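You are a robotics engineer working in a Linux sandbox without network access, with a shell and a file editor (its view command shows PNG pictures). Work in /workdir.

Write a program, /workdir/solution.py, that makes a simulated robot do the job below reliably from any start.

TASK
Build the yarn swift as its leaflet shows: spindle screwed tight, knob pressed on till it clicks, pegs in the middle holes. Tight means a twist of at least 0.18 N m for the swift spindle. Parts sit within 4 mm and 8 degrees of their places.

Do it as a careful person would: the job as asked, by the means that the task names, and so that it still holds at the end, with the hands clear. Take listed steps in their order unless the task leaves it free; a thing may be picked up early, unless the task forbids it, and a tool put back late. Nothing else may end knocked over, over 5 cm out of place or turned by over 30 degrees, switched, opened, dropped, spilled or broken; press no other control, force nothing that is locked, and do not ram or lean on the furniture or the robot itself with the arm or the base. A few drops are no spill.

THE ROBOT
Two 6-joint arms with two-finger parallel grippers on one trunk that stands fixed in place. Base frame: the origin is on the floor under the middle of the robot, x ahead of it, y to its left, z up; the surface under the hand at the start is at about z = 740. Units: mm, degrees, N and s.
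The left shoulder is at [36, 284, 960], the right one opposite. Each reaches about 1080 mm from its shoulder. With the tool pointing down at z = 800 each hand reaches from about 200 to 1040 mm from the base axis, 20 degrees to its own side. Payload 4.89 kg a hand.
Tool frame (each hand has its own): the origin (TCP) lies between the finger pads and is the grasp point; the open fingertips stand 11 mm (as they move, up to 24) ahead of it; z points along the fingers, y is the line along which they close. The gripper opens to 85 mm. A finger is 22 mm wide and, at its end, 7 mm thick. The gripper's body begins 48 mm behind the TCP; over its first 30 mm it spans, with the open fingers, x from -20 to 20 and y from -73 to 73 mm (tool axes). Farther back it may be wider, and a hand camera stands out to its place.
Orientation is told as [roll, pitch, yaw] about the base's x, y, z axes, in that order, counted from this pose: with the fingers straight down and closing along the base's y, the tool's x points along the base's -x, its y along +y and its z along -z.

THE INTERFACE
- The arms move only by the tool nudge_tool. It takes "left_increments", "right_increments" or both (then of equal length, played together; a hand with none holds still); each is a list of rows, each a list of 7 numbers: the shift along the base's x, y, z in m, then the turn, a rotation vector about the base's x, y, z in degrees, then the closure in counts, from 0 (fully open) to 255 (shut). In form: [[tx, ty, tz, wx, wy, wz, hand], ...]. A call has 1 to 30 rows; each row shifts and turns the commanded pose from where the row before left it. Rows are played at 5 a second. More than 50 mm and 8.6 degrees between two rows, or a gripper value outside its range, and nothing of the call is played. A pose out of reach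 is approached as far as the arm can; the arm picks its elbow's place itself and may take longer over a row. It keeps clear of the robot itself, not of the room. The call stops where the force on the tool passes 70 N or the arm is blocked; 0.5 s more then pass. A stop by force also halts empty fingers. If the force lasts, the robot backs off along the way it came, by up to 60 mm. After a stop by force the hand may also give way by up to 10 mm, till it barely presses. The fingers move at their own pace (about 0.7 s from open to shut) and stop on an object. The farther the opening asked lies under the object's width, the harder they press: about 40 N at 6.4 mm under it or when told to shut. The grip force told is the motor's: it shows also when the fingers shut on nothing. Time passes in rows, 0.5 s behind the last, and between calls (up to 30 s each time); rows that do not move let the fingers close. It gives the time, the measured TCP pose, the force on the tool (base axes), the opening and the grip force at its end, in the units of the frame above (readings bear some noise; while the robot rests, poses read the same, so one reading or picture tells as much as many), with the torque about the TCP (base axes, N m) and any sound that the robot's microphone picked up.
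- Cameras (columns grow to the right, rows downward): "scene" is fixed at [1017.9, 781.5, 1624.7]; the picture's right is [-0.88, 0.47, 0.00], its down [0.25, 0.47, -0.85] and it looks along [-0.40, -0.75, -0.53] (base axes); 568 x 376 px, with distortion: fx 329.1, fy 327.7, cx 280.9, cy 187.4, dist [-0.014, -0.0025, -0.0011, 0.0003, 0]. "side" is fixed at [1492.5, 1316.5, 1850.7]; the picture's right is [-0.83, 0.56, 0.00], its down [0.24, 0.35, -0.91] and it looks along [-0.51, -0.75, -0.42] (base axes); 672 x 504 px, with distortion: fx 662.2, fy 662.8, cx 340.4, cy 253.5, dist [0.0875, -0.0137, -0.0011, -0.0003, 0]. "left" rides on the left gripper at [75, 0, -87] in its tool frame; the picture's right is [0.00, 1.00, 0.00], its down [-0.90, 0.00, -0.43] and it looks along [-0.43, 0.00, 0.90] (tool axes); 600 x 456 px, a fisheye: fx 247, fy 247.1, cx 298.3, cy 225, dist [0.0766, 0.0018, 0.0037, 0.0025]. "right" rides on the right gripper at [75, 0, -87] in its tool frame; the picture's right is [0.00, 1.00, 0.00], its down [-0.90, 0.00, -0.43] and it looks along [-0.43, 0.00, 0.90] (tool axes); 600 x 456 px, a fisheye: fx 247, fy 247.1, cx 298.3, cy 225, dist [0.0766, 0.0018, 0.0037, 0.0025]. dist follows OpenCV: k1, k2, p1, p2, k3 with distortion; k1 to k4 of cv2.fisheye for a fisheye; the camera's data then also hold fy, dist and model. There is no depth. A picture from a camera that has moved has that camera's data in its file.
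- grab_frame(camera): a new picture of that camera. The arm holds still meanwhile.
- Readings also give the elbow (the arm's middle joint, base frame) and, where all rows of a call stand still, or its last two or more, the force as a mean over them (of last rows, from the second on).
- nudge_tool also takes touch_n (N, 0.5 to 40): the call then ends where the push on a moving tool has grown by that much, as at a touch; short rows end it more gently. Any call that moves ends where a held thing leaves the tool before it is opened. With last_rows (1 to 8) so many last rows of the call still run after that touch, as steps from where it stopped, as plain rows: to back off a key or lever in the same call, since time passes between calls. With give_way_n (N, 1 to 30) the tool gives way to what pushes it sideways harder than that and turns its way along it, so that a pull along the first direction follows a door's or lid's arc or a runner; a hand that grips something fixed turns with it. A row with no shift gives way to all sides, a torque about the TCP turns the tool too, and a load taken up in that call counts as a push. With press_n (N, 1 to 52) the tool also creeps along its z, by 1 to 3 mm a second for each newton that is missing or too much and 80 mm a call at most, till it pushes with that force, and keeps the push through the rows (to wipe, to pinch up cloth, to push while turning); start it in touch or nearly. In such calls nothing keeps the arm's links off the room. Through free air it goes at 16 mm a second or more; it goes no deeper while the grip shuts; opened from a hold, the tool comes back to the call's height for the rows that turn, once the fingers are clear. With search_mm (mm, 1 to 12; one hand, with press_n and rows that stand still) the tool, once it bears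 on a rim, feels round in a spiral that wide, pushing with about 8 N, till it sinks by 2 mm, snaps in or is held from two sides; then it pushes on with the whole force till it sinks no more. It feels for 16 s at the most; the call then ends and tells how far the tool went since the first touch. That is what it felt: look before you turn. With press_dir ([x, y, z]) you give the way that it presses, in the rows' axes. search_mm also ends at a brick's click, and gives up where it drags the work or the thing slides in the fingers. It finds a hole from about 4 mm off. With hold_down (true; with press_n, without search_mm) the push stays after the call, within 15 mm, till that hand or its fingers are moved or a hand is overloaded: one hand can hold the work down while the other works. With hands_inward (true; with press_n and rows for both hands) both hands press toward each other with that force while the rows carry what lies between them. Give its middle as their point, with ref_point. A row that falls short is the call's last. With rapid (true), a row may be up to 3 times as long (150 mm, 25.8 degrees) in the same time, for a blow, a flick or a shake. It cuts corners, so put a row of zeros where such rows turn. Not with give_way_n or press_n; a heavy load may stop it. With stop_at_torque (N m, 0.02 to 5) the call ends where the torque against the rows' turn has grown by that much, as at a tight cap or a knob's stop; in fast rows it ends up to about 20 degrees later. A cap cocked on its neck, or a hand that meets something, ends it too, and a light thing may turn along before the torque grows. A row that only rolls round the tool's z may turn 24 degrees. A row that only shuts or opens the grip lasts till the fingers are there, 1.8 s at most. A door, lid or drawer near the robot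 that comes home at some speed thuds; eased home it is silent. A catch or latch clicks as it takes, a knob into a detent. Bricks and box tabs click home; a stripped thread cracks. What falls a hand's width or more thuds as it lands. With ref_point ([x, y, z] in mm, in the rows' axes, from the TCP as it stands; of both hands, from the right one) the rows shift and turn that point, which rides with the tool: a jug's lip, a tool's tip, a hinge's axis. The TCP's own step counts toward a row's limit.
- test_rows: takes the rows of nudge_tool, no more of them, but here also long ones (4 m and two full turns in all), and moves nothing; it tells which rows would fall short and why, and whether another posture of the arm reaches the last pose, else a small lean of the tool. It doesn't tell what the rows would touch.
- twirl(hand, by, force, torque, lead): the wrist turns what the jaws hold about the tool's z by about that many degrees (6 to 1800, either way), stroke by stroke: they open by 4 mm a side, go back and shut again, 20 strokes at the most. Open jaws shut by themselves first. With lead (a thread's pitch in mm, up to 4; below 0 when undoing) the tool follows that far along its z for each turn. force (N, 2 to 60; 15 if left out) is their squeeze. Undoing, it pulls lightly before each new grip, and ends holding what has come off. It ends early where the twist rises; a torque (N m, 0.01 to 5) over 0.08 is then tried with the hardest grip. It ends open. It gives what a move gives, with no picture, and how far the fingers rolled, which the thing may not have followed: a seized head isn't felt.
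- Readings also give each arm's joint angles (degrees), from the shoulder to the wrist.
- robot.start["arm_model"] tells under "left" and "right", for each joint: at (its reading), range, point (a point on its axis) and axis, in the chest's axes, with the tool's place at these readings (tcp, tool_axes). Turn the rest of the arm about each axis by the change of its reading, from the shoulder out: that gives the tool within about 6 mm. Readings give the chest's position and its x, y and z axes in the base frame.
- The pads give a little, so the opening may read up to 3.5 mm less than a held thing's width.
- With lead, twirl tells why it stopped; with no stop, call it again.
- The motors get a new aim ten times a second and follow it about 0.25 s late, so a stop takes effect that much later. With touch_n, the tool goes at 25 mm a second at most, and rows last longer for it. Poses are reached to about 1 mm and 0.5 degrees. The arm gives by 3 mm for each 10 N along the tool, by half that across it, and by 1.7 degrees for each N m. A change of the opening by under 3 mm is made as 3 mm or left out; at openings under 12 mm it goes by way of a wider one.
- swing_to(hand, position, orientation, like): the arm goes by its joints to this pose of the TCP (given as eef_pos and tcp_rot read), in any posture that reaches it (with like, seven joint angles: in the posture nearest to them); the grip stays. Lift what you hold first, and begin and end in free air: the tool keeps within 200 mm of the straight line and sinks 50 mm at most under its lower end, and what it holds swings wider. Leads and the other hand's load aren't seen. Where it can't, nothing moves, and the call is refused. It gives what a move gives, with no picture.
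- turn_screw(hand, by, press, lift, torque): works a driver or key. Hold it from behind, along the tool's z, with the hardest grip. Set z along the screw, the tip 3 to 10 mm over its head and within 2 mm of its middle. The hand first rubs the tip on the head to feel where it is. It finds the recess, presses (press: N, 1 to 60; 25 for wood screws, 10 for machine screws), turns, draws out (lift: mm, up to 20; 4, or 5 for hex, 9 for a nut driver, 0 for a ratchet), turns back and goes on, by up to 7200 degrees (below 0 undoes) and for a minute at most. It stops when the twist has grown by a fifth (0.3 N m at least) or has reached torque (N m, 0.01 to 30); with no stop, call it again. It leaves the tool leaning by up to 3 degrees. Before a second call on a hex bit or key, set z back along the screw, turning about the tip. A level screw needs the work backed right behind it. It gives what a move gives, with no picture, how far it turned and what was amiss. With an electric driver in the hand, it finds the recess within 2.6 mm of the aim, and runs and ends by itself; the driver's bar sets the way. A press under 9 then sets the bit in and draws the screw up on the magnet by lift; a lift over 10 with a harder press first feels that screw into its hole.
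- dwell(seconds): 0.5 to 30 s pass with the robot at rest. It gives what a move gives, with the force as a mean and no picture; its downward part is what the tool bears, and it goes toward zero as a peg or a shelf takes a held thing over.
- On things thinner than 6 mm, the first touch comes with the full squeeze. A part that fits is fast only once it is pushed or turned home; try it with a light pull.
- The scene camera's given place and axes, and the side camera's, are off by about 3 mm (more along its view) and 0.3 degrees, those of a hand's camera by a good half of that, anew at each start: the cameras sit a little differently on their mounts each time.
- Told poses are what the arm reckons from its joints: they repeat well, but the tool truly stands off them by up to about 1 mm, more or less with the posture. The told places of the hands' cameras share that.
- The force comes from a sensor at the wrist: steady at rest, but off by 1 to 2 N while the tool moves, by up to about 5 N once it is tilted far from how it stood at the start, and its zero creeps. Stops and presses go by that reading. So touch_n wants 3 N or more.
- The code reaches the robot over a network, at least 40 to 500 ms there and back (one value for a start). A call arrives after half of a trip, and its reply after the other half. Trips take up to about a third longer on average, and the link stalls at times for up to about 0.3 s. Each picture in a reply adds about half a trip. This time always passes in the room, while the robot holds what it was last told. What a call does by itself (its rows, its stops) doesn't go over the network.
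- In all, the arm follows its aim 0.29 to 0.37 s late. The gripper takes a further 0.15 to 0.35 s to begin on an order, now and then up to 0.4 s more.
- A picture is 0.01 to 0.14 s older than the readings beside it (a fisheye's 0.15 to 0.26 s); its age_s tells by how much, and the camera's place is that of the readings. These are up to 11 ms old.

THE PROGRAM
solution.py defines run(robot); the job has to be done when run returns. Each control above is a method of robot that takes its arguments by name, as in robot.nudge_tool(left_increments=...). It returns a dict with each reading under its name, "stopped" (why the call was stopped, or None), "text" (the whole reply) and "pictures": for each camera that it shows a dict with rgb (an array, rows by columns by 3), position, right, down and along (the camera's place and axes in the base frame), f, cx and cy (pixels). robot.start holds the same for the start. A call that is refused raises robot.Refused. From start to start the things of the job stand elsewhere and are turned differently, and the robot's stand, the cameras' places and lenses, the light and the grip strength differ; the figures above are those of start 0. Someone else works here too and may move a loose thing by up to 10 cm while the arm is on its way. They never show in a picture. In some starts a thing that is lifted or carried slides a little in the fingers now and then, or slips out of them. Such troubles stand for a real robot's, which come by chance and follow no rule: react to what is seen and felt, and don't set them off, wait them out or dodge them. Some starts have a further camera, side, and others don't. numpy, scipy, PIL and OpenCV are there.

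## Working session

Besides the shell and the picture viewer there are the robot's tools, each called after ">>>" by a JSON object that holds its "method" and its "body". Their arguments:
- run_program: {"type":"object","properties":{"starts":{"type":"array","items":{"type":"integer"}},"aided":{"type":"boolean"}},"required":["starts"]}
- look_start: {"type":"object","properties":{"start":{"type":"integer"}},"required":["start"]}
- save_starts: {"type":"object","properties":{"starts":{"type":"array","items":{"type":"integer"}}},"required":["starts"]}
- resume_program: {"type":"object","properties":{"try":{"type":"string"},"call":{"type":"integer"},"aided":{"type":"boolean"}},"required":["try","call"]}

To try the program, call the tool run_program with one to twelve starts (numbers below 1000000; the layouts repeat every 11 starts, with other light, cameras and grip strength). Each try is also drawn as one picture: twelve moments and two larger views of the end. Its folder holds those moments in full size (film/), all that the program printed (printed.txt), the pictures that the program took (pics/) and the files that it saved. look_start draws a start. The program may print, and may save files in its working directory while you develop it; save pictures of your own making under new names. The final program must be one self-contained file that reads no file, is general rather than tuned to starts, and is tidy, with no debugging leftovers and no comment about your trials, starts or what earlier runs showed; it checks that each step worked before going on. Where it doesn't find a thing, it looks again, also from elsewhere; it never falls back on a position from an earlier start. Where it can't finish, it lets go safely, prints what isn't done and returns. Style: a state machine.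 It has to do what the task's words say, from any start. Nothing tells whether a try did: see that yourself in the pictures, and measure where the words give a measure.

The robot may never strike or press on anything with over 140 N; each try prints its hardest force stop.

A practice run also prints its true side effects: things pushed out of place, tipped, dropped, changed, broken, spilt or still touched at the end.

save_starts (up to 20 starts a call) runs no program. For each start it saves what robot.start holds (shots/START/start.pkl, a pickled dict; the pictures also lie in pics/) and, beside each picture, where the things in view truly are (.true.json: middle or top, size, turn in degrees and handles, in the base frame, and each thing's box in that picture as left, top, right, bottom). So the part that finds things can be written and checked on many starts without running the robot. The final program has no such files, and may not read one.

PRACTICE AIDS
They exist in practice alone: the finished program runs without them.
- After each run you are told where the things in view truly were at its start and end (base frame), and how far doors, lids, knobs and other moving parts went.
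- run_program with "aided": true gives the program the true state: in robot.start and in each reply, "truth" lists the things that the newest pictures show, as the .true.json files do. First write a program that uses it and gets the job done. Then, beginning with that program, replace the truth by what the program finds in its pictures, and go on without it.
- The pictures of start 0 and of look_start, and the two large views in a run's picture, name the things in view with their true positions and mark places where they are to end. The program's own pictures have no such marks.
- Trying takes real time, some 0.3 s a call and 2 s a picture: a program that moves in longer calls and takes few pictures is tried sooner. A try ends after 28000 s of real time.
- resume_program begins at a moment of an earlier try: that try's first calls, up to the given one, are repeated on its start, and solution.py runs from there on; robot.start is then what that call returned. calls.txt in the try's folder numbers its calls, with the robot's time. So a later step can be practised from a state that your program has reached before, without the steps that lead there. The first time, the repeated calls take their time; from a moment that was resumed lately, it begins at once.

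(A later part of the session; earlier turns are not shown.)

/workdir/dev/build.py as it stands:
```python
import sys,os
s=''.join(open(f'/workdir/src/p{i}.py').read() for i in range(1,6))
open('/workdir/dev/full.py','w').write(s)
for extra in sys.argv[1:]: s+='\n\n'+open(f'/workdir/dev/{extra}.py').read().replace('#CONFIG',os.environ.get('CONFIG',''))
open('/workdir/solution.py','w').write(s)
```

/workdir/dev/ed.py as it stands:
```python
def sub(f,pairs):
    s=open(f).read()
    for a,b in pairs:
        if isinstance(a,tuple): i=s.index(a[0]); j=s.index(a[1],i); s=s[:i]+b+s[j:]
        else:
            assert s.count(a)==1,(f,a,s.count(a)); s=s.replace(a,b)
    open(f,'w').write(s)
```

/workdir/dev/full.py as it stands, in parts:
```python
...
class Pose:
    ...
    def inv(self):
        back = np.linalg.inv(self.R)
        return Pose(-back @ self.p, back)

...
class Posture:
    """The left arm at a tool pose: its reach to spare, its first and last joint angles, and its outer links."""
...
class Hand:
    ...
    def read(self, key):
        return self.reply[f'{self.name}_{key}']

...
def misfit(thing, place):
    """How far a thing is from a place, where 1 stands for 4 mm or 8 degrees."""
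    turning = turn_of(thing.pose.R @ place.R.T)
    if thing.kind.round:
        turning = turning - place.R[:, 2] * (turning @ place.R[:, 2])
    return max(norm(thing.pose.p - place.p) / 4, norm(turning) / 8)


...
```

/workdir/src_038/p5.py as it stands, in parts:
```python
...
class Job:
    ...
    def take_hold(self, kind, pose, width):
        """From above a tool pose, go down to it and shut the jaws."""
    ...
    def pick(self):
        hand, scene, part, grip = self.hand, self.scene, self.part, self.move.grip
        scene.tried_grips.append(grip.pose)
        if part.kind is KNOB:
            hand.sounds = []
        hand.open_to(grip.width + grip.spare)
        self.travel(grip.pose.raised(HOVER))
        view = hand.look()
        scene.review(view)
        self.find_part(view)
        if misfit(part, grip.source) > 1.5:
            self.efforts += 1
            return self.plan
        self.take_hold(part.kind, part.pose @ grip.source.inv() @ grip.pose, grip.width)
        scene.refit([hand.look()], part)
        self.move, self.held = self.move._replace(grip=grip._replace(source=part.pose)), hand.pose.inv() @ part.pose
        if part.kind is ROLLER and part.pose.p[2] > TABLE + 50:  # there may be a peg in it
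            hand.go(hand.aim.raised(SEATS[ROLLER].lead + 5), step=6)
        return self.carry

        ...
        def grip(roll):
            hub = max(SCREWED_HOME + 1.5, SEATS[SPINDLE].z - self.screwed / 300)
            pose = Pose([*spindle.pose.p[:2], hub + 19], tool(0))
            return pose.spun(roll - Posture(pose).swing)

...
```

```bash
cd /workdir; python3 - <<'EOF'
exec(open('dev/ed.py').read())
sub('src/p5.py',[
("""        if misfit(part, grip.source) > 1.5:
            self.efforts += 1
            return self.plan
        self.take_hold(part.kind, part.pose @ grip.source.inv() @ grip.pose, grip.width)
""","""        pose = part.pose @ grip.source.inv() @ grip.pose
        if misfit(part, grip.source) > 1.5 or Posture(pose).spare < 0:
            self.efforts += 1
            return self.plan
        self.take_hold(part.kind, pose, grip.width)
"""),
])
EOF
. dev/f.sh; f 038_start151 735 756 250 | grep -v "refit.*BAD" | head -30; f 038_start157 633 650 250 | grep -v "refit.*BAD"; f 038_start153 440 456 250
```

```text
#736 t=1259.4 choose roller
#736 t=1259.4 examine roller
      refit roller [380.1  11.1 752.5] d [-0.2 -0.6 -0.1] w [ 0.3 -0.2  0.1] shown 1.0 col 1.00 bare 0.00 edges 0.90 votes 130  err [ 0.1  0.1 -1.5] ttilt 90
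      refit roller [380.   10.9 752.9] d [-0.1 -0.2  0.3] w [-0.4  0.3 -0.1] shown 1.0 col 1.00 bare 0.00 edges 0.90 votes 130  err [ 0.  -0.1 -1.1] ttilt 90
#740 t=1264.5 plan roller
      FIT [380.   10.9 752.9] -> [824.1 118.  826.5] width 30 spare 16 lean 44 roll 115
#740 t=1264.5 pick roller
      refit roller [379.8  11.  754. ] d [-0.2  0.   1.1] w [ 0.  -0.   0.3] shown 1.0 col 0.98 bare 0.00 edges 0.71 votes 89  err [-0.2 -0.  -0. ] ttilt 90
      refit roller [379.8  11.  754. ] d [0. 0. 0.] w [ 0. -0. -0.] shown 1.0 col 0.98 bare 0.00 edges 0.71 votes 89  err [-0.2 -0.   0. ] ttilt 90
      #746 1274.5 {'touch_n': 6} p [364.3  -9.4 767.6] F [-3.1, 1.4, 0.1] M [-0.12, -0.29, -0.33] gap 45.1 | 
      refit roller [380.7  12.5 754.2] d [0.9 1.5 0.2] w [ 1.1 -0.8 -0.4] shown 0.9 col 0.74 bare 0.00 edges 0.81 votes 63  err [0.7 1.5 0.2] ttilt 90
      gap 27.5 held [-10.5   0.5  28.8]
#750 t=1278.2 carry roller
      #751 1280.3 {} p [365.5  -8.1 790.4] F [-2.2, 4.7, 7.4] M [-0.01, -0.29, -0.31] gap 0.0 | stopped in row 5 (left hand): the held thing left the tool; the commanded pose is now the measured one
   SETBACK #751 in carry: the hand did not get there: stopped in row 5 (left hand): the held thing left the tool; the commanded pose is now the measured one
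#751 t=1280.3 recover roller
#751 t=1280.3 survey roller
      #752 1281.5 {} p [365.2  -8.8 870.8] F [-2.9, 0.8, -0.9] M [0.02, -0.34, -0.3] gap 0.0 | stopped in row 3 (left hand): the held thing left the tool; the commanded pose is now the measured one
   SETBACK #752 in survey: the hand did not get there: stopped in row 3 (left hand): the held thing left the tool; the commanded pose is now the measured one
#752 t=1281.5 recover roller
#752 t=1281.5 survey roller
      swift lower foot [735.  104.5 749.9] yaw 53.3 d [-0.8  0.1 -0. ] w [ 0. -0.  0.] edges 0.81  err [-2.   0.5 -0.1] yaw 0.3 ttilt 0
      swift lower arm [735.1 104.2 792.1] yaw 99.3 d [-0.6  0.  -0.4] w [ 0.   0.4 -0. ] edges 0.89  err [-1.9  0.2  0.1] yaw 0.3 ttilt 0
      refit roller [750.7  15.9 826.8] d [1.1 0.5 0.3] w [-0.2  0.2  0. ] shown 5.0 col 0.86 bare 0.00 edges 0.79 votes 419  err [-1.3 -0.1  0.8] ttilt 0
      refit roller [719.6 192.7 826.5] d [-0.9 -0.3  0. ] w [ 0.1 -0.  -0. ] shown 4.4 col 0.85 bare 0.00 edges 0.78 votes 368  err [-1.4 -0.3  0.5] ttilt 0
      refit roller [646.6  89.1 826.6] d [ 0.  -0.1  0.1] w [-0.4 -0.1 -0. ] shown 3.8 col 0.86 bare 0.00 edges 0.74 votes 300  err [-1.4  0.1  0.6] ttilt 0
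      detect: missing [] clutter 966 [('leaflet', [741.0, -157.0, 741.0], 28), ('peg block', [452.0, -65.0, 754.0], 0), ('roller', [376.0, 7.0, 755.0], 90)]
#633 t=978.3 plan roller
      TURNING 22.0 width 28.00000000000007 at [760.4  15.9 811.9]
#633 t=978.3 turn_arms roller
      #638 987.6 {'touch_n': 6} p [759.8  16.6 811.9] F [-0.3, -0.3, -0.1] M [0.03, -0.06, 0.04] gap 44.4 | 
      swift lower foot [736.1  46.5 750.2] yaw 83.5 d [ 0.7 -0.1 -0.3] w [ 0. -0.  0.] edges 0.72 BAD err [-0.9 -0.5  0.2] yaw -0.5 ttilt 0
      swift lower arm [735.8  47.2 793. ] yaw 60.4 d [0. 0. 0.] w [0. 0. 0.] edges 0.23 BAD err [-1.2  1.2  1. ] yaw 1.4 ttilt 0
   SETBACK #647 in turn_arms: the swift is not seen where it stood
#647 t=999.6 recover roller
#647 t=999.6 survey roller
      swift lower foot [736.   45.4 750.6] yaw 83.5 d [-0.1 -1.1  0.5] w [-0. -0.  0.] edges 0.70  err [-1.  -1.6  0.6] yaw -0.5 ttilt 0
      swift lower arm [735.9  45.7 793.3] yaw 58.9 d [ 0.1 -1.5  0.2] w [-0.  -0.2 -1.5] edges 0.84  err [-1.1 -0.3  1.3] yaw -0.1 ttilt 0
      detect: missing [] clutter 918 [('leaflet', [622.0, -142.0, 740.0], 28), ('peg block', [437.0, 18.0, 754.0], 0), ('roller', [466.0, 169.0, 763.0], 0), ('roller', [355.0, 190.0, 763.0], 0), ('roller', [608.0, -1.0, 756.0], 89), ('roller', [301.0
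#443 t=756.3 carry peg
#445 t=766.0 align peg
      refit peg [779.9 -53.7 826.7] d [0.1 0.1 0. ] w [ 0.1  0.  -0. ] shown 1.0 col 0.75 bare 0.00 edges 0.68 votes 30  err [-0.1  0.2  0.2] ttilt 0
      swift lower foot [713.6   7.7 750.1] yaw 2.5 d [ 0.2  1.2 -0.2] w [ 0.  -0.  -0.2] edges 0.90  err [-0.4  1.7  0.1] yaw 0.5 ttilt 0
      swift lower arm [713.9   7.6 792.7] yaw 47.4 d [ 0.7  1.2 -0.3] w [-0.1  0.4 -0.1] edges 0.85  err [-0.1  1.6  0.7] yaw 0.4 ttilt 0
      refit upper arm [713.6   7.  793.2] d [ 0.1 -0.   0.1] w [ 0.1 -0.1 -0. ] shown 0.8 col 0.83 bare 0.00 edges 0.81 votes 170  err [-0.4  1.   1.2] yaw 0.5 ttilt 180
#447 t=766.9 lower peg
      #450 771.9 {'touch_n': 5} p [779.9 -53.8 857.7] F [-0.2, -0.2, -0.1] M [0.0, -0.03, -0.01] gap 12.0 | 
      high [-0.2 -1.2 -0.2]
#450 t=771.9 release peg
      swift lower foot [713.5   7.8 750.1] yaw 2.5 d [-0.1  0.1  0.1] w [0.  0.  0.1] edges 0.88  err [-0.5  1.8  0.1] yaw 0.5 ttilt 0
      swift lower arm [713.8   7.7 792.5] yaw 47.3 d [-0.1  0.1 -0.2] w [ 0.3  0.1 -0. ] edges 0.77  err [-0.2  1.7  0.5] yaw 0.3 ttilt 0
      refit peg [779.8 -53.9 800. ] d [0. 0. 0.] w [0. 0. 0.] shown 0.7 col 0.90 bare 0.00 edges 0.40 votes 19 BAD err [-0.2  0.9  0.5] ttilt 0
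   SETBACK #454 in release: the peg is not seen in its place
#454 t=776.0 recover peg
#454 t=776.0 survey peg
      swift lower foot [713.2   7.5 750.3] yaw 2.6 d [-0.3 -0.2  0.1] w [-0.  0.  0.] edges 0.88  err [-0.8  1.5  0.3] yaw 0.6 ttilt 0
      swift lower arm [713.3   7.3 793. ] yaw 47.4 d [-0.5 -0.4  0.5] w [-0.3 -0.5  0. ] edges 0.85  err [-0.7  1.3  1. ] yaw 0.4 ttilt 0
      refit peg [774.2  73.5 800. ] d [0. 0. 0.] w [0. 0. 0.] shown 3.2 col 0.58 bare 0.19 edges 0.30 votes -123 BAD err [ -5.8 128.4   0.5] ttilt 0
      refit peg [774.2  73.5 800. ] d [0. 0. 0.] w [0. 0. 0.] shown 3.2 col 0.57 bare 0.20 edges 0.31 votes -124 BAD err [ -5.7 128.4   0.5] ttilt 0
      refit peg [778.7 -53.2 800.1] d [-0.5  0.4  0.1] w [-0.   0.1  0. ] shown 3.7 col 0.79 bare 0.00 edges 0.76 votes 244  err [-1.3  1.7  0.6] ttilt 0
      refit roller [652.3 -58.9 826.5] d [0. 0. 0.] w [0. 0. 0.] shown 4.9 col 0.00 bare 0.07 edges 0.25 votes -295 BAD err [96.3 45.1 64.5] ttilt 0
      refit roller [774.2  73.5 826.5] d [0. 0. 0.] w [0. 0. 0.] shown 4.5 col 0.00 bare 0.16 edges 0.17 votes -380 BAD err [193.2  24.5  64.5] ttilt 0
      refit peg [774.2  73.5 800. ] d [0. 0. 0.] w [0. 0. 0.] shown 3.2 col 0.57 bare 0.20 edges 0.30 votes -125 BAD err [ -5.9 128.5   0.5] ttilt 0
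      refit roller [779.2 -53.6 826.5] d [0. 0. 0.] w [0. 0. 0.] shown 5.0 col 0.00 bare 0.12 edges 0.29 votes -277 BAD err [ 198.2 -102.6   64.5] ttilt 0
      refit roller [646.7  68.2 826.5] d [0. 0. 0.] w [0. 0. 0.] shown 3.6 col 0.00 bare 0.10 edges 0.20 votes -277 BAD err [65.7 19.2 64.5] ttilt 0
      refit peg [646.7  68.2 800. ] d [0. 0. 0.] w [0. 0. 0.] shown 2.6 col 0.54 bare 0.08 edges 0.25 votes -136 BAD err [ -6.5 129.2   0.5] ttilt 0
      detect: missing [] clutter 510 [('leaflet', [773.0, -173.0, 741.0], 28), ('peg block', [484.0, 77.0, 754.0], 0), ('peg', [476.0, 172.0, 767.0], 0), ('peg', [480.0, 127.0, 767.0], 0), ('roller', [554.0, -103.0, 763.0], 0), ('roller', [580.0, 50.
```

```bash
cd /workdir; export OMP_NUM_THREADS=1; python3 dev/build.py; awk 'length>120' solution.py; (python3 dev/dry.py 0 1 2 3 4 5 > /tmp/d1.txt 2>&1 &  python3 dev/dry.py 6 7 8 10 12 31 > /tmp/d2.txt 2>&1; wait); cat /tmp/d1.txt /tmp/d2.txt | grep -c "swift is built"; grep -h '!!!!\|Setback\|Not done' /tmp/d1.txt /tmp/d2.txt; sed -n 345,410p solution.py; grep -n "open(\|pickle\|truth\|start[0-9]" solution.py; cp solution.py /tmp/sol_039.py; cp -r src src_039
```

```text
12
    PEG: Seat([LOWER_ARM, UPPER_ARM], [(-90, 0, 0), (90, 0, 0)], TABLE + 60, 15),
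    ROLLER: Seat([PEG], [(0, 0, 56)], TABLE + 86.5, 57),
}
SCREWED_HOME = TABLE + 28


# ---------------------------------------------------------------- seeing

# Middle and spread of each colour as (log red/green, log blue/green, log green), counted from the table's colour.
COLOURS = {
    'table': ((0, 0, -0.1), (0.045, 0.06, 0.5)),
    'blue': ((-0.17, 0.57, -0.7), (0.12, 0.18, 0.6)),
    'red': ((1.05, 0.14, -0.8), (0.25, 0.1, 0.6)),
    'grey': ((0.14, 0.15, 0.1), (0.06, 0.08, 0.5)),
    'brass': ((0.38, -0.62, -0.4), (0.09, 0.16, 0.45)),
    'light wood': ((0.4, -0.27, -0.15), (0.06, 0.08, 0.35)),
    'dark wood': ((0.44, -0.08, -0.6), (0.08, 0.08, 0.32)),
    'black': ((0.23, 0.05, -1.55), (0.1, 0.1, 0.28)),
}
TABLE_HUE = vec(-0.12, -0.34)
OPPONENT = np.array([[0.3, 1.3, 0], [0.5, -1.3, -0.9], [0.2, 0, 0.9]], np.float32)


def sample(image, uv):
    return cv2.remap(image, uv[..., 0].astype(np.float32), uv[..., 1].astype(np.float32), cv2.INTER_LINEAR,
                     borderMode=cv2.BORDER_REPLICATE)


def colour_shares(rgb):
    """For each colour, how likely each pixel is to show it. The table in the picture serves as the white balance."""
    logs = np.log(cv2.GaussianBlur(rgb, (0, 0), 0.6) + 8)
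    tone = np.dstack([logs[..., 0] - logs[..., 1], logs[..., 2] - logs[..., 1], logs[..., 1]])
    pixels, table = tone[::3, ::3].reshape(-1, 3), np.r_[TABLE_HUE, 4.9]
    for radius in (0.14, 0.1, 0.07, 0.07):
        near = pixels[norm(pixels[:, :2] - table[:2]) < radius]
        if len(near) > 200:
            table = np.median(near, 0)
    odds = {name: np.exp(-0.5 * (((tone - table - middle) / spread) ** 2).sum(2)).astype(np.float32)
            for name, (middle, spread) in COLOURS.items()}
    total = sum(odds.values()) + 0.002
    return {name: value / total for name, value in odds.items()}


class View:
    """A picture of the hand's fisheye camera. The mount corrects its told place; the blinds are the gripper's parts."""

    def __init__(self, picture, mount, blinds):
        axes = np.array([picture['right'], picture['down'], picture['along']], float).T
        self.told = Pose(picture['position'], Rotation.from_matrix(axes).as_matrix())
        self.camera = self.told @ mount
        self.focal, self.centre = vec(picture['f'], picture['fy']), vec(picture['cx'], picture['cy'])
        self.bend = np.r_[picture['dist'][3::-1], 1.0]
        rgb = cv2.GaussianBlur(np.asarray(picture['rgb'], np.float32), (0, 0), 0.6)
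        self.contrast, self.shares = rgb @ OPPONENT, colour_shares(rgb)
        rows, columns = np.indices(rgb.shape[:2])
        usable = (norm((np.dstack([columns, rows]) - self.centre) / self.focal) < 1.18).astype(np.uint8)
        for X in blinds:
            cv2.fillConvexPoly(usable, cv2.convexHull(np.rint(self.project(X)).astype(np.int32)), 0)
        self.usable = cv2.erode(usable, np.ones((5, 5))) > 0
        self.usable[:3] = self.usable[-3:] = self.usable[:, :3] = self.usable[:, -3:] = False

    def project(self, X):
        d = self.camera.into(X)
        off_axis = np.maximum(norm(d[..., :2]), 1e-9)
        angle = np.arctan2(off_axis, d[..., 2])
        return self.centre + self.focal * d[..., :2] * (angle * np.polyval(self.bend, angle ** 2) / off_axis)[..., None]
```

>>> {"method": "run_program", "body": {"starts": [158,159,160,161,162,163,164,165,166,167,168,169]}}

```text
start 158: the program ran to its end; ended at 941 s after 542 calls; force stops 0; side effects: none; picture: runs/039_start158/film.png
truly, at the start (base frame, mm): lower swift foot middle [671.0, 17.0, 750.0], turned 113.0 degrees; upper swift foot middle [819.0, 139.0, 750.0], turned -78.0 degrees; bearing washer middle [319.0, 193.0, 744.0], turned -125.0 degrees; swift arm middle [902.0, 51.0, 748.0], turned -87.0 degrees; swift arm middle [978.0, 2.0, 748.0], turned -85.0 degrees; swift peg middle [397.0, 199.0, 788.0], turned -159.0 degrees; yarn roller middle [531.0, 144.0, 762.0], turned -158.0 degrees; swift peg middle [413.0, 157.0, 788.0], turned -159.0 degrees; yarn roller middle [333.0, -107.0, 762.0], turned -53.0 degrees; swift peg middle [430.0, 115.0, 788.0], turned -159.0 degrees; yarn roller middle [301.0, 9.0, 762.0], turned -86.0 degrees; swift peg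 middle [446.0, 73.0, 788.0], turned -159.0 degrees; yarn roller middle [305.0, 68.0, 762.0], turned -178.0 degrees; swift spindle middle [409.0, -97.0, 755.0], turned -8.0 degrees; swift knob middle [680.0, 239.0, 750.0], turned -30.0 degrees; yarn swift leaflet middle [662.0, -250.0, 873.0], turned 178.0 degrees
truly, at the end (base frame, mm): lower swift foot middle [673.0, 15.0, 750.0], turned 112.0 degrees; upper swift foot middle [673.0, 16.0, 750.0], turned -157.0 degrees; swift arm middle [673.0, 16.0, 792.0], turned -111.0 degrees; swift arm middle [673.0, 16.0, 792.0], turned -21.0 degrees; swift peg middle [757.0, -15.0, 822.0], turned -175.0 degrees; yarn roller middle [756.0, -15.0, 826.0], turned -158.0 degrees; swift peg middle [705.0, 99.0, 822.0], turned -158.0 degrees; yarn roller middle [587.0, 48.0, 826.0], turned -24.0 degrees; swift peg middle [588.0, 47.0, 822.0], turned -162.0 degrees; yarn roller middle [705.0, 99.0, 826.0], turned -56.0 degrees; swift peg middle [641.0, -69.0, 822.0], turned -144.0 degrees; yarn roller middle [641.0, -69.0, 826.0], turned -164.0 degrees; swift spindle middle [673.0, 15.0, 777.0], turned -74.0 degrees; swift knob middle [673.0, 15.0, 812.0], turned -45.0 degrees; peg block middle [431.0, 110.0, 753.0], turned -159.0 degrees
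Setback: the hand did not get there: stopped in row 21 (left hand): the held thing left the tool; the commanded pose is now the measured one.
The yarn swift is built.

start 159: the program ran to its end; ended at 1356 s after 728 calls; force stops 0; side effects: none; picture: runs/039_start159/film.png
truly, at the start (base frame, mm): lower swift foot middle [656.0, -21.0, 750.0], turned 135.0 degrees; upper swift foot middle [805.0, 60.0, 750.0], turned 90.0 degrees; bearing washer middle [668.0, 119.0, 744.0], turned 142.0 degrees; swift arm middle [870.0, 26.0, 748.0], turned -95.0 degrees; swift arm middle [976.0, 72.0, 748.0], turned -82.0 degrees; swift peg middle [449.0, 102.0, 788.0], turned -160.0 degrees; yarn roller middle [352.0, 59.0, 762.0], turned -107.0 degrees; swift peg middle [464.0, 59.0, 788.0], turned -160.0 degrees; yarn roller middle [361.0, -11.0, 762.0], turned -160.0 degrees; swift peg middle [479.0, 17.0, 788.0], turned -160.0 degrees; yarn roller middle [365.0, -136.0, 762.0], turned -23.0 degrees; swift peg middle [494.0, -25.0, 788.0], turned -160.0 degrees; yarn roller middle [436.0, 180.0, 762.0], turned 40.0 degrees; swift spindle middle [472.0, -157.0, 755.0], turned 153.0 degrees; swift knob middle [609.0, 174.0, 750.0], turned -99.0 degrees; peg block middle [480.0, 12.0, 753.0], turned -160.0 degrees
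truly, at the end (base frame, mm): lower swift foot middle [657.0, -19.0, 750.0], turned 150.0 degrees; upper swift foot middle [657.0, -19.0, 750.0], turned 60.0 degrees; bearing washer middle [657.0, -19.0, 780.0], turned 125.0 degrees; swift arm middle [657.0, -19.0, 792.0], turned -77.0 degrees; swift arm middle [657.0, -19.0, 792.0], turned 13.0 degrees; swift peg middle [745.0, 2.0, 822.0], turned -159.0 degrees; yarn roller middle [569.0, -39.0, 826.0], turned -106.0 degrees; swift peg middle [678.0, -107.0, 822.0], turned -161.0 degrees; yarn roller middle [745.0, 2.0, 826.0], turned -141.0 degrees; swift peg middle [570.0, -39.0, 822.0], turned -142.0 degrees; yarn roller middle [636.0, 69.0, 826.0], turned 7.0 degrees; swift peg middle [636.0, 69.0, 822.0], turned -146.0 degrees; yarn roller middle [678.0, -107.0, 826.0], turned 33.0 degrees; swift spindle middle [657.0, -19.0, 777.0], turned 81.0 degrees; swift knob middle [657.0, -19.0, 812.0], turned -109.0 degrees; peg block middle [480.0, 12.0, 753.0], turned -160.0 degrees
Setback: the washer is no longer where it was.
Setback: the hand did not get there: stopped in row 18 (left hand): the held thing left the tool; the commanded pose is now the measured one.
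Setback: the hand did not get there: stopped in row 6 (left hand): the held thing left the tool; the commanded pose is now the measured one.
The yarn swift is built.

start 160: the program ran to its end; ended at 1201 s after 606 calls; force stops 0; side effects: none; picture: runs/039_start160/film.png
truly, at the start (base frame, mm): lower swift foot middle [654.0, -147.0, 750.0], turned -76.0 degrees; upper swift foot middle [813.0, -141.0, 750.0], turned 79.0 degrees; bearing washer middle [599.0, 22.0, 744.0], turned 99.0 degrees; swift arm middle [921.0, -29.0, 748.0], turned -81.0 degrees; swift arm middle [1056.0, -51.0, 748.0], turned -92.0 degrees; swift peg middle [500.0, 27.0, 788.0], turned -180.0 degrees; yarn roller middle [575.0, -159.0, 762.0], turned -69.0 degrees; swift peg middle [500.0, -18.0, 788.0], turned 180.0 degrees; yarn roller middle [652.0, 85.0, 762.0], turned 165.0 degrees; swift peg middle [500.0, -63.0, 788.0], turned -180.0 degrees; yarn roller middle [436.0, 82.0, 762.0], turned 10.0 degrees; swift peg middle [500.0, -108.0, 788.0], turned -180.0 degrees; yarn roller middle [736.0, 42.0, 762.0], turned 166.0 degrees; swift spindle middle [402.0, -208.0, 755.0], turned -164.0 degrees; swift knob middle [389.0, -25.0, 750.0], turned -177.0 degrees; yarn swift leaflet middle [632.0, -399.0, 873.0], turned -175.0 degrees
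truly, at the end (base frame, mm): lower swift foot middle [655.0, -100.0, 750.0], turned -115.0 degrees; upper swift foot middle [654.0, -100.0, 750.0], turned -25.0 degrees; bearing washer middle [654.0, -100.0, 780.0], turned 92.0 degrees; swift arm middle [654.0, -100.0, 792.0], turned -69.0 degrees; swift arm middle [654.0, -99.0, 792.0], turned -159.0 degrees; swift peg middle [739.0, -68.0, 822.0], turned 179.0 degrees; yarn roller middle [739.0, -68.0, 826.0], turned -53.0 degrees; swift peg middle [623.0, -15.0, 822.0], turned 180.0 degrees; yarn roller middle [570.0, -131.0, 826.0], turned 150.0 degrees; swift peg middle [685.0, -184.0, 822.0], turned -180.0 degrees; yarn roller middle [623.0, -16.0, 826.0], turned 3.0 degrees; swift peg middle [570.0, -131.0, 822.0], turned 177.0 degrees; yarn roller middle [685.0, -183.0, 826.0], turned 156.0 degrees; swift spindle middle [655.0, -100.0, 777.0], turned 84.0 degrees; swift knob middle [655.0, -100.0, 812.0], turned -163.0 degrees; peg block middle [500.0, -68.0, 753.0], turned 180.0 degrees
The yarn swift is built.

start 161: the program ran to its end; ended at 1926 s after 1035 calls; force stops 0; side effects: none; picture: runs/039_start161/film.png
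truly, at the start (base frame, mm): lower swift foot middle [766.0, -135.0, 750.0], turned 90.0 degrees; upper swift foot middle [840.0, -141.0, 750.0], turned -87.0 degrees; bearing washer middle [340.0, -240.0, 744.0], turned -149.0 degrees; swift arm middle [898.0, -137.0, 748.0], turned -93.0 degrees; swift arm middle [964.0, -128.0, 748.0], turned -97.0 degrees; swift peg middle [451.0, -102.0, 788.0], turned -174.0 degrees; yarn roller middle [382.0, -133.0, 762.0], turned -172.0 degrees; swift peg middle [456.0, -147.0, 788.0], turned -174.0 degrees; yarn roller middle [610.0, -87.0, 762.0], turned -107.0 degrees; swift peg middle [460.0, -192.0, 788.0], turned -174.0 degrees; yarn roller middle [683.0, -47.0, 762.0], turned -101.0 degrees; swift peg middle [465.0, -237.0, 788.0], turned -174.0 degrees; yarn roller middle [614.0, -172.0, 762.0], turned 95.0 degrees; swift spindle middle [654.0, -221.0, 755.0], turned -130.0 degrees; swift knob middle [510.0, -6.0, 750.0], turned -17.0 degrees; yarn swift leaflet middle [606.0, -442.0, 873.0], turned -178.0 degrees
truly, at the end (base frame, mm): lower swift foot middle [691.0, -37.0, 750.0], turned 45.0 degrees; upper swift foot middle [691.0, -37.0, 750.0], turned -45.0 degrees; bearing washer middle [690.0, -38.0, 780.0], turned -109.0 degrees; swift arm middle [691.0, -37.0, 792.0], turned -111.0 degrees; swift arm middle [691.0, -37.0, 792.0], turned -20.0 degrees; swift peg middle [592.0, -69.0, 748.0], turned -91.0 degrees; yarn roller middle [132.0, -166.0, 60.0], turned -113.0 degrees; swift peg middle [659.0, -121.0, 822.0], turned 180.0 degrees; yarn roller middle [658.0, -121.0, 826.0], turned -105.0 degrees; swift peg middle [723.0, 48.0, 822.0], turned -163.0 degrees; yarn roller middle [723.0,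 48.0, 826.0], turned -102.0 degrees; swift peg middle [777.0, -67.0, 820.0], turned -163.0 degrees; yarn roller middle [777.0, -67.0, 824.0], turned 90.0 degrees; swift spindle middle [691.0, -37.0, 777.0], turned -119.0 degrees; swift knob middle [691.0, -37.0, 812.0], turned -17.0 degrees; peg block middle [461.0, -197.0, 753.0], turned -174.0 degrees
Setback: the hand did not get there: stopped in row 5 (left hand): the held thing left the tool; the commanded pose is now the measured one.
Setback: the peg is not seen under the roller.
Setback: the peg is not seen under the roller.
Setback: the peg is not seen under the roller.
Setback: the peg is not seen under the roller.
Setback: the peg is not seen under the roller.
Setback: the peg is not seen under the roller.
Setback: the peg is not seen under the roller.
Setback: the peg is not seen under the roller.
Setback: the peg is not seen under the roller.
Setback: the peg is not seen under the roller.
Setback: the peg is not seen under the roller.
Setback: the peg is not seen under the roller.
Setback: the hand did not get there: stopped in row 22 (left hand): the held thing left the tool; the commanded pose is now the measured one.
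Not done: the peg is not fitted; the roller is not fitted.

start 162: the simulator could not run this start; take another

start 163: the program ran to its end; ended at 1175 s after 633 calls; force stops 0; side effects: none; picture: runs/039_start163/film.png
truly, at the start (base frame, mm): lower swift foot middle [620.0, 16.0, 750.0], turned 159.0 degrees; upper swift foot middle [801.0, -16.0, 750.0], turned -103.0 degrees; bearing washer middle [621.0, -110.0, 744.0], turned -176.0 degrees; swift arm middle [893.0, -29.0, 748.0], turned -86.0 degrees; swift arm middle [974.0, 16.0, 748.0], turned -100.0 degrees; swift peg middle [454.0, 51.0, 788.0], turned 175.0 degrees; yarn roller middle [336.0, -210.0, 762.0], turned -177.0 degrees; swift peg middle [451.0, 6.0, 788.0], turned 175.0 degrees; yarn roller middle [367.0, -4.0, 762.0], turned -146.0 degrees; swift peg middle [447.0, -39.0, 788.0], turned 175.0 degrees; yarn roller middle [475.0, 126.0, 762.0], turned 142.0 degrees; swift peg middle [443.0, -84.0, 788.0], turned 175.0 degrees; yarn roller middle [330.0, 69.0, 762.0], turned 1.0 degrees; swift spindle middle [560.0, -170.0, 755.0], turned -15.0 degrees; swift knob middle [550.0, 136.0, 750.0], turned 70.0 degrees; yarn swift leaflet middle [673.0, -352.0, 873.0], turned 178.0 degrees
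truly, at the end (base frame, mm): lower swift foot middle [629.0, -21.0, 750.0], turned 136.0 degrees; upper swift foot middle [630.0, -22.0, 750.0], turned -134.0 degrees; bearing washer middle [629.0, -22.0, 780.0], turned -176.0 degrees; swift arm middle [629.0, -21.0, 792.0], turned -89.0 degrees; swift arm middle [629.0, -21.0, 792.0], turned -179.0 degrees; swift peg middle [539.0, -24.0, 822.0], turned 172.0 degrees; yarn roller middle [631.0, -110.0, 826.0], turned -147.0 degrees; swift peg middle [631.0, -111.0, 822.0], turned -180.0 degrees; yarn roller middle [720.0, -19.0, 826.0], turned -128.0 degrees; swift peg middle [627.0, 69.0, 822.0], turned -168.0 degrees; yarn roller middle [538.0, -24.0, 826.0], turned 127.0 degrees; swift peg middle [719.0, -19.0, 822.0], turned -170.0 degrees; yarn roller middle [627.0, 69.0, 826.0], turned 6.0 degrees; swift spindle middle [629.0, -21.0, 777.0], turned -22.0 degrees; swift knob middle [629.0, -21.0, 812.0], turned 55.0 degrees; peg block middle [446.0, -44.0, 753.0], turned 175.0 degrees
Setback: the upper foot is no longer where it was.
Setback: the peg is not seen in its place.
The yarn swift is built.

start 164: the program ran to its end; ended at 1115 s after 616 calls; force stops 0; side effects: none; picture: runs/039_start164/film.png
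truly, at the start (base frame, mm): lower swift foot middle [728.0, -62.0, 750.0], turned 26.0 degrees; upper swift foot middle [897.0, 12.0, 750.0], turned -91.0 degrees; bearing washer middle [771.0, 64.0, 744.0], turned -19.0 degrees; swift arm middle [949.0, 65.0, 748.0], turned -88.0 degrees; swift arm middle [1006.0, 73.0, 748.0], turned -89.0 degrees; swift peg middle [477.0, 170.0, 788.0], turned -175.0 degrees; yarn roller middle [366.0, -80.0, 762.0], turned 93.0 degrees; swift peg middle [481.0, 126.0, 788.0], turned -175.0 degrees; yarn roller middle [581.0, 49.0, 762.0], turned 45.0 degrees; swift peg middle [485.0, 81.0, 788.0], turned -175.0 degrees; yarn roller middle [367.0, 112.0, 762.0], turned -16.0 degrees; swift peg middle [489.0, 36.0, 788.0], turned -175.0 degrees; yarn roller middle [556.0, -104.0, 762.0], turned 31.0 degrees; swift spindle middle [437.0, -137.0, 755.0], turned -36.0 degrees; swift knob middle [638.0, 186.0, 750.0], turned -95.0 degrees; yarn swift leaflet middle [785.0, -268.0, 873.0], turned -173.0 degrees
truly, at the end (base frame, mm): lower swift foot middle [712.0, 5.0, 750.0], turned 2.0 degrees; upper swift foot middle [712.0, 5.0, 750.0], turned -88.0 degrees; bearing washer middle [712.0, 5.0, 780.0], turned -13.0 degrees; swift arm middle [712.0, 4.0, 792.0], turned -133.0 degrees; swift arm middle [712.0, 4.0, 792.0], turned -43.0 degrees; swift peg middle [774.0, 70.0, 822.0], turned -171.0 degrees; yarn roller middle [778.0, -58.0, 826.0], turned 107.0 degrees; swift peg middle [647.0, 65.0, 822.0], turned -179.0 degrees; yarn roller middle [647.0, 65.0, 826.0], turned 36.0 degrees; swift peg middle [778.0, -57.0, 822.0], turned -171.0 degrees; yarn roller middle [774.0, 69.0, 826.0], turned -8.0 degrees; swift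 peg middle [650.0, -61.0, 822.0], turned -175.0 degrees; yarn roller middle [650.0, -61.0, 826.0], turned 36.0 degrees; swift spindle middle [712.0, 5.0, 777.0], turned 133.0 degrees; swift knob middle [712.0, 5.0, 812.0], turned -110.0 degrees; peg block middle [485.0, 76.0, 753.0], turned -175.0 degrees
Setback: the spindle has slipped out.
Setback: the upper arm is not seen where it lay.
The yarn swift is built.

start 165: the program ran to its end; ended at 1358 s after 684 calls; force stops 0; side effects: none; picture: runs/039_start165/film.png
truly, at the start (base frame, mm): lower swift foot middle [703.0, -40.0, 750.0], turned 167.0 degrees; upper swift foot middle [779.0, -172.0, 750.0], turned 23.0 degrees; bearing washer middle [681.0, 42.0, 744.0], turned 103.0 degrees; swift arm middle [948.0, -43.0, 748.0], turned -89.0 degrees; swift arm middle [1050.0, -77.0, 748.0], turned -89.0 degrees; swift peg middle [524.0, -20.0, 788.0], turned -179.0 degrees; yarn roller middle [597.0, -144.0, 762.0], turned -145.0 degrees; swift peg middle [525.0, -65.0, 788.0], turned -179.0 degrees; yarn roller middle [607.0, -209.0, 762.0], turned -23.0 degrees; swift peg middle [525.0, -110.0, 788.0], turned -179.0 degrees; yarn roller middle [354.0, -18.0, 762.0], turned -67.0 degrees; swift peg middle [526.0, -155.0, 788.0], turned -179.0 degrees; yarn roller middle [413.0, -154.0, 762.0], turned -66.0 degrees; swift spindle middle [403.0, -243.0, 755.0], turned -25.0 degrees; swift knob middle [523.0, 67.0, 750.0], turned 121.0 degrees; yarn swift leaflet middle [668.0, -400.0, 873.0], turned -172.0 degrees
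truly, at the end (base frame, mm): lower swift foot middle [703.0, -35.0, 750.0], turned 152.0 degrees; upper swift foot middle [703.0, -35.0, 750.0], turned 62.0 degrees; bearing washer middle [702.0, -34.0, 780.0], turned 109.0 degrees; swift arm middle [703.0, -35.0, 792.0], turned -73.0 degrees; swift arm middle [703.0, -35.0, 792.0], turned -163.0 degrees; swift peg middle [617.0, -61.0, 822.0], turned -173.0 degrees; yarn roller middle [677.0, 51.0, 826.0], turned -127.0 degrees; swift peg middle [677.0, 51.0, 822.0], turned -165.0 degrees; yarn roller middle [729.0, -120.0, 826.0], turned -6.0 degrees; swift peg middle [789.0, -9.0, 822.0], turned -167.0 degrees; yarn roller middle [789.0, -9.0, 826.0], turned -53.0 degrees; swift peg middle [730.0, -121.0, 822.0], turned -164.0 degrees; yarn roller middle [617.0, -62.0, 826.0], turned -52.0 degrees; swift spindle middle [703.0, -35.0, 777.0], turned -15.0 degrees; swift knob middle [703.0, -35.0, 811.0], turned 119.0 degrees; peg block middle [526.0, -115.0, 753.0], turned -180.0 degrees
Setback: the hand did not get there: stopped in row 12 (left hand): the held thing left the tool; the commanded pose is now the measured one.
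Setback: the hand did not get there: stopped in row 6 (left hand): the held thing left the tool; the commanded pose is now the measured one.
The yarn swift is built.

start 166: the program ran to its end; ended at 1242 s after 623 calls; force stops 0; side effects: none; picture: runs/039_start166/film.png
truly, at the start (base frame, mm): lower swift foot middle [665.0, 112.0, 750.0], turned 107.0 degrees; upper swift foot middle [830.0, 85.0, 750.0], turned 77.0 degrees; bearing washer middle [753.0, 154.0, 744.0], turned -76.0 degrees; swift arm middle [946.0, 32.0, 748.0], turned -91.0 degrees; swift arm middle [1028.0, 53.0, 748.0], turned -101.0 degrees; swift peg middle [517.0, 101.0, 788.0], turned -176.0 degrees; yarn roller middle [696.0, -80.0, 762.0], turned 60.0 degrees; swift peg middle [520.0, 57.0, 788.0], turned -176.0 degrees; yarn roller middle [621.0, -50.0, 762.0], turned 159.0 degrees; swift peg middle [522.0, 12.0, 788.0], turned -176.0 degrees; yarn roller middle [751.0, -55.0, 762.0], turned -92.0 degrees; swift peg middle [525.0, -33.0, 788.0], turned -176.0 degrees; yarn roller middle [452.0, 102.0, 762.0], turned -27.0 degrees; swift spindle middle [453.0, -127.0, 755.0], turned 167.0 degrees; swift knob middle [522.0, 164.0, 750.0], turned 140.0 degrees; yarn swift leaflet middle [822.0, -264.0, 873.0], turned 179.0 degrees
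truly, at the end (base frame, mm): lower swift foot middle [437.0, -230.0, 750.0], turned 127.0 degrees; upper swift foot middle [437.0, -230.0, 750.0], turned 38.0 degrees; bearing washer middle [437.0, -230.0, 780.0], turned -121.0 degrees; swift arm middle [438.0, -230.0, 792.0], turned -100.0 degrees; swift arm middle [437.0, -230.0, 792.0], turned 170.0 degrees; swift peg middle [526.0, -245.0, 822.0], turned 157.0 degrees; yarn roller middle [525.0, -245.0, 826.0], turned 39.0 degrees; swift peg middle [422.0, -319.0, 822.0], turned 153.0 degrees; yarn roller middle [452.0, -142.0, 826.0], turned 145.0 degrees; swift peg middle [348.0, -214.0, 822.0], turned 153.0 degrees; yarn roller middle [422.0, -319.0, 826.0], turned -127.0 degrees; swift peg middle [453.0, -142.0, 822.0], turned 143.0 degrees; yarn roller middle [348.0, -214.0, 826.0], turned -57.0 degrees; swift spindle middle [437.0, -230.0, 777.0], turned -32.0 degrees; swift knob middle [437.0, -230.0, 812.0], turned 110.0 degrees; peg block middle [523.0, 7.0, 753.0], turned -176.0 degrees
Setback: the upper arm is no longer where it was.
The yarn swift is built.

start 167: the program ran to its end; ended at 1015 s after 584 calls; force stops 0; side effects: none; picture: runs/039_start167/film.png
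truly, at the start (base frame, mm): lower swift foot middle [750.0, -40.0, 750.0], turned -103.0 degrees; upper swift foot middle [831.0, 44.0, 750.0], turned -92.0 degrees; bearing washer middle [520.0, 135.0, 744.0], turned 96.0 degrees; swift arm middle [896.0, -116.0, 748.0], turned -92.0 degrees; swift arm middle [963.0, -21.0, 748.0], turned -90.0 degrees; swift peg middle [471.0, 56.0, 788.0], turned 178.0 degrees; yarn roller middle [409.0, 115.0, 762.0], turned -21.0 degrees; swift peg middle [469.0, 11.0, 788.0], turned 178.0 degrees; yarn roller middle [651.0, -66.0, 762.0], turned 64.0 degrees; swift peg middle [467.0, -34.0, 788.0], turned 178.0 degrees; yarn roller middle [539.0, -95.0, 762.0], turned -14.0 degrees; swift peg middle [465.0, -79.0, 788.0], turned 178.0 degrees; yarn roller middle [600.0, 28.0, 762.0], turned 98.0 degrees; swift spindle middle [362.0, -209.0, 755.0], turned 171.0 degrees; swift knob middle [589.0, 143.0, 750.0], turned 101.0 degrees; yarn swift leaflet middle [632.0, -343.0, 873.0], turned -171.0 degrees
truly, at the end (base frame, mm): lower swift foot middle [735.0, 23.0, 750.0], turned -111.0 degrees; upper swift foot middle [735.0, 23.0, 750.0], turned -21.0 degrees; bearing washer middle [735.0, 24.0, 780.0], turned 96.0 degrees; swift arm middle [736.0, 24.0, 792.0], turned -66.0 degrees; swift arm middle [736.0, 23.0, 792.0], turned -156.0 degrees; swift peg middle [653.0, -13.0, 822.0], turned 178.0 degrees; yarn roller middle [654.0, -13.0, 826.0], turned -22.0 degrees; swift peg middle [817.0, 60.0, 822.0], turned -167.0 degrees; yarn roller middle [817.0, 59.0, 826.0], turned 83.0 degrees; swift peg middle [772.0, -59.0, 822.0], turned -166.0 degrees; yarn roller middle [699.0, 106.0, 826.0], turned 6.0 degrees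; swift peg middle [699.0, 106.0, 822.0], turned -152.0 degrees; yarn roller middle [773.0, -59.0, 826.0], turned 99.0 degrees; swift spindle middle [735.0, 23.0, 777.0], turned 89.0 degrees; swift knob middle [735.0, 23.0, 812.0], turned 101.0 degrees; peg block middle [467.0, -39.0, 753.0], turned 178.0 degrees
Setback: the peg is not seen in its place.
The yarn swift is built.

start 168: the program ran to its end; ended at 1228 s after 741 calls; force stops 0; side effects: none; picture: runs/039_start168/film.png
truly, at the start (base frame, mm): lower swift foot middle [681.0, 140.0, 750.0], turned -14.0 degrees; upper swift foot middle [839.0, 59.0, 750.0], turned -89.0 degrees; bearing washer middle [510.0, -36.0, 744.0], turned 154.0 degrees; swift arm middle [902.0, 48.0, 748.0], turned -93.0 degrees; swift arm middle [992.0, 31.0, 748.0], turned -86.0 degrees; swift peg middle [438.0, 114.0, 788.0], turned 180.0 degrees; yarn roller middle [594.0, 20.0, 762.0], turned 166.0 degrees; swift peg middle [438.0, 69.0, 788.0], turned 180.0 degrees; yarn roller middle [467.0, 169.0, 762.0], turned -63.0 degrees; swift peg middle [438.0, 24.0, 788.0], turned 180.0 degrees; yarn roller middle [303.0, -200.0, 762.0], turned 58.0 degrees; swift peg middle [437.0, -21.0, 788.0], turned 180.0 degrees; yarn roller middle [356.0, 191.0, 762.0], turned 106.0 degrees; swift spindle middle [591.0, -57.0, 755.0], turned 46.0 degrees; swift knob middle [522.0, 145.0, 750.0], turned 177.0 degrees; yarn swift leaflet middle [613.0, -237.0, 873.0], turned 174.0 degrees
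truly, at the end (base frame, mm): lower swift foot middle [736.0, 42.0, 750.0], turned -99.0 degrees; upper swift foot middle [735.0, 42.0, 750.0], turned -9.0 degrees; bearing washer middle [736.0, 43.0, 780.0], turned 170.0 degrees; swift arm middle [735.0, 43.0, 792.0], turned -53.0 degrees; swift arm middle [735.0, 43.0, 792.0], turned -142.0 degrees; swift peg middle [664.0, -13.0, 822.0], turned -179.0 degrees; yarn roller middle [665.0, -13.0, 826.0], turned 172.0 degrees; swift peg middle [806.0, 98.0, 822.0], turned -161.0 degrees; yarn roller middle [681.0, 114.0, 826.0], turned -62.0 degrees; swift peg middle [681.0, 114.0, 822.0], turned -167.0 degrees; yarn roller middle [789.0, -28.0, 826.0], turned -19.0 degrees; swift peg middle [790.0, -29.0, 822.0], turned -158.0 degrees; yarn roller middle [806.0, 98.0, 826.0], turned 98.0 degrees; swift spindle middle [736.0, 42.0, 777.0], turned -65.0 degrees; swift knob middle [736.0, 42.0, 812.0], turned 171.0 degrees; peg block middle [438.0, 19.0, 753.0], turned 180.0 degrees
Setback: the lower foot is no longer where it was.
Setback: the hand did not get there: stopped in row 23 (left hand): the held thing left the tool; the commanded pose is now the measured one.
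Setback: the hand did not get there: out of reach.
The yarn swift is built.

start 169: the program ran to its end; ended at 1002 s after 601 calls; force stops 0; side effects: none; picture: runs/039_start169/film.png
truly, at the start (base frame, mm): lower swift foot middle [671.0, 17.0, 750.0], turned 113.0 degrees; upper swift foot middle [819.0, 139.0, 750.0], turned -78.0 degrees; bearing washer middle [319.0, 193.0, 744.0], turned -125.0 degrees; swift arm middle [902.0, 51.0, 748.0], turned -87.0 degrees; swift arm middle [978.0, 2.0, 748.0], turned -85.0 degrees; swift peg middle [397.0, 199.0, 788.0], turned -159.0 degrees; yarn roller middle [531.0, 144.0, 762.0], turned -158.0 degrees; swift peg middle [413.0, 157.0, 788.0], turned -159.0 degrees; yarn roller middle [333.0, -107.0, 762.0], turned -53.0 degrees; swift peg middle [430.0, 115.0, 788.0], turned -159.0 degrees; yarn roller middle [301.0, 9.0, 762.0], turned -86.0 degrees; swift peg middle [446.0, 73.0, 788.0], turned -159.0 degrees; yarn roller middle [305.0, 68.0, 762.0], turned -178.0 degrees; swift spindle middle [409.0, -97.0, 755.0], turned -8.0 degrees; swift knob middle [680.0, 239.0, 750.0], turned -30.0 degrees; yarn swift leaflet middle [662.0, -250.0, 873.0], turned 178.0 degrees
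truly, at the end (base frame, mm): lower swift foot middle [670.0, 14.0, 750.0], turned 112.0 degrees; upper swift foot middle [670.0, 15.0, 750.0], turned -158.0 degrees; bearing washer middle [670.0, 14.0, 780.0], turned -125.0 degrees; swift arm middle [670.0, 14.0, 792.0], turned -114.0 degrees; swift arm middle [670.0, 14.0, 792.0], turned 156.0 degrees; swift peg middle [752.0, -23.0, 822.0], turned -175.0 degrees; yarn roller middle [752.0, -23.0, 826.0], turned -158.0 degrees; swift peg middle [706.0, 96.0, 822.0], turned -158.0 degrees; yarn roller middle [587.0, 51.0, 826.0], turned -24.0 degrees; swift peg middle [587.0, 51.0, 822.0], turned -159.0 degrees; yarn roller middle [707.0, 96.0, 826.0], turned -56.0 degrees; swift peg middle [634.0, -69.0, 822.0], turned -159.0 degrees; yarn roller middle [633.0, -69.0, 826.0], turned -172.0 degrees; swift spindle middle [670.0, 14.0, 777.0], turned -54.0 degrees; swift knob middle [670.0, 14.0, 812.0], turned -39.0 degrees; peg block middle [431.0, 110.0, 753.0], turned -159.0 degrees
Setback: the hand did not get there: stopped in row 18 (left hand): the held thing left the tool; the commanded pose is now the measured one.
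Setback: the hand did not get there: stopped in row 12 (left hand): the held thing left the tool; the commanded pose is now the measured one.
The yarn swift is built.
```

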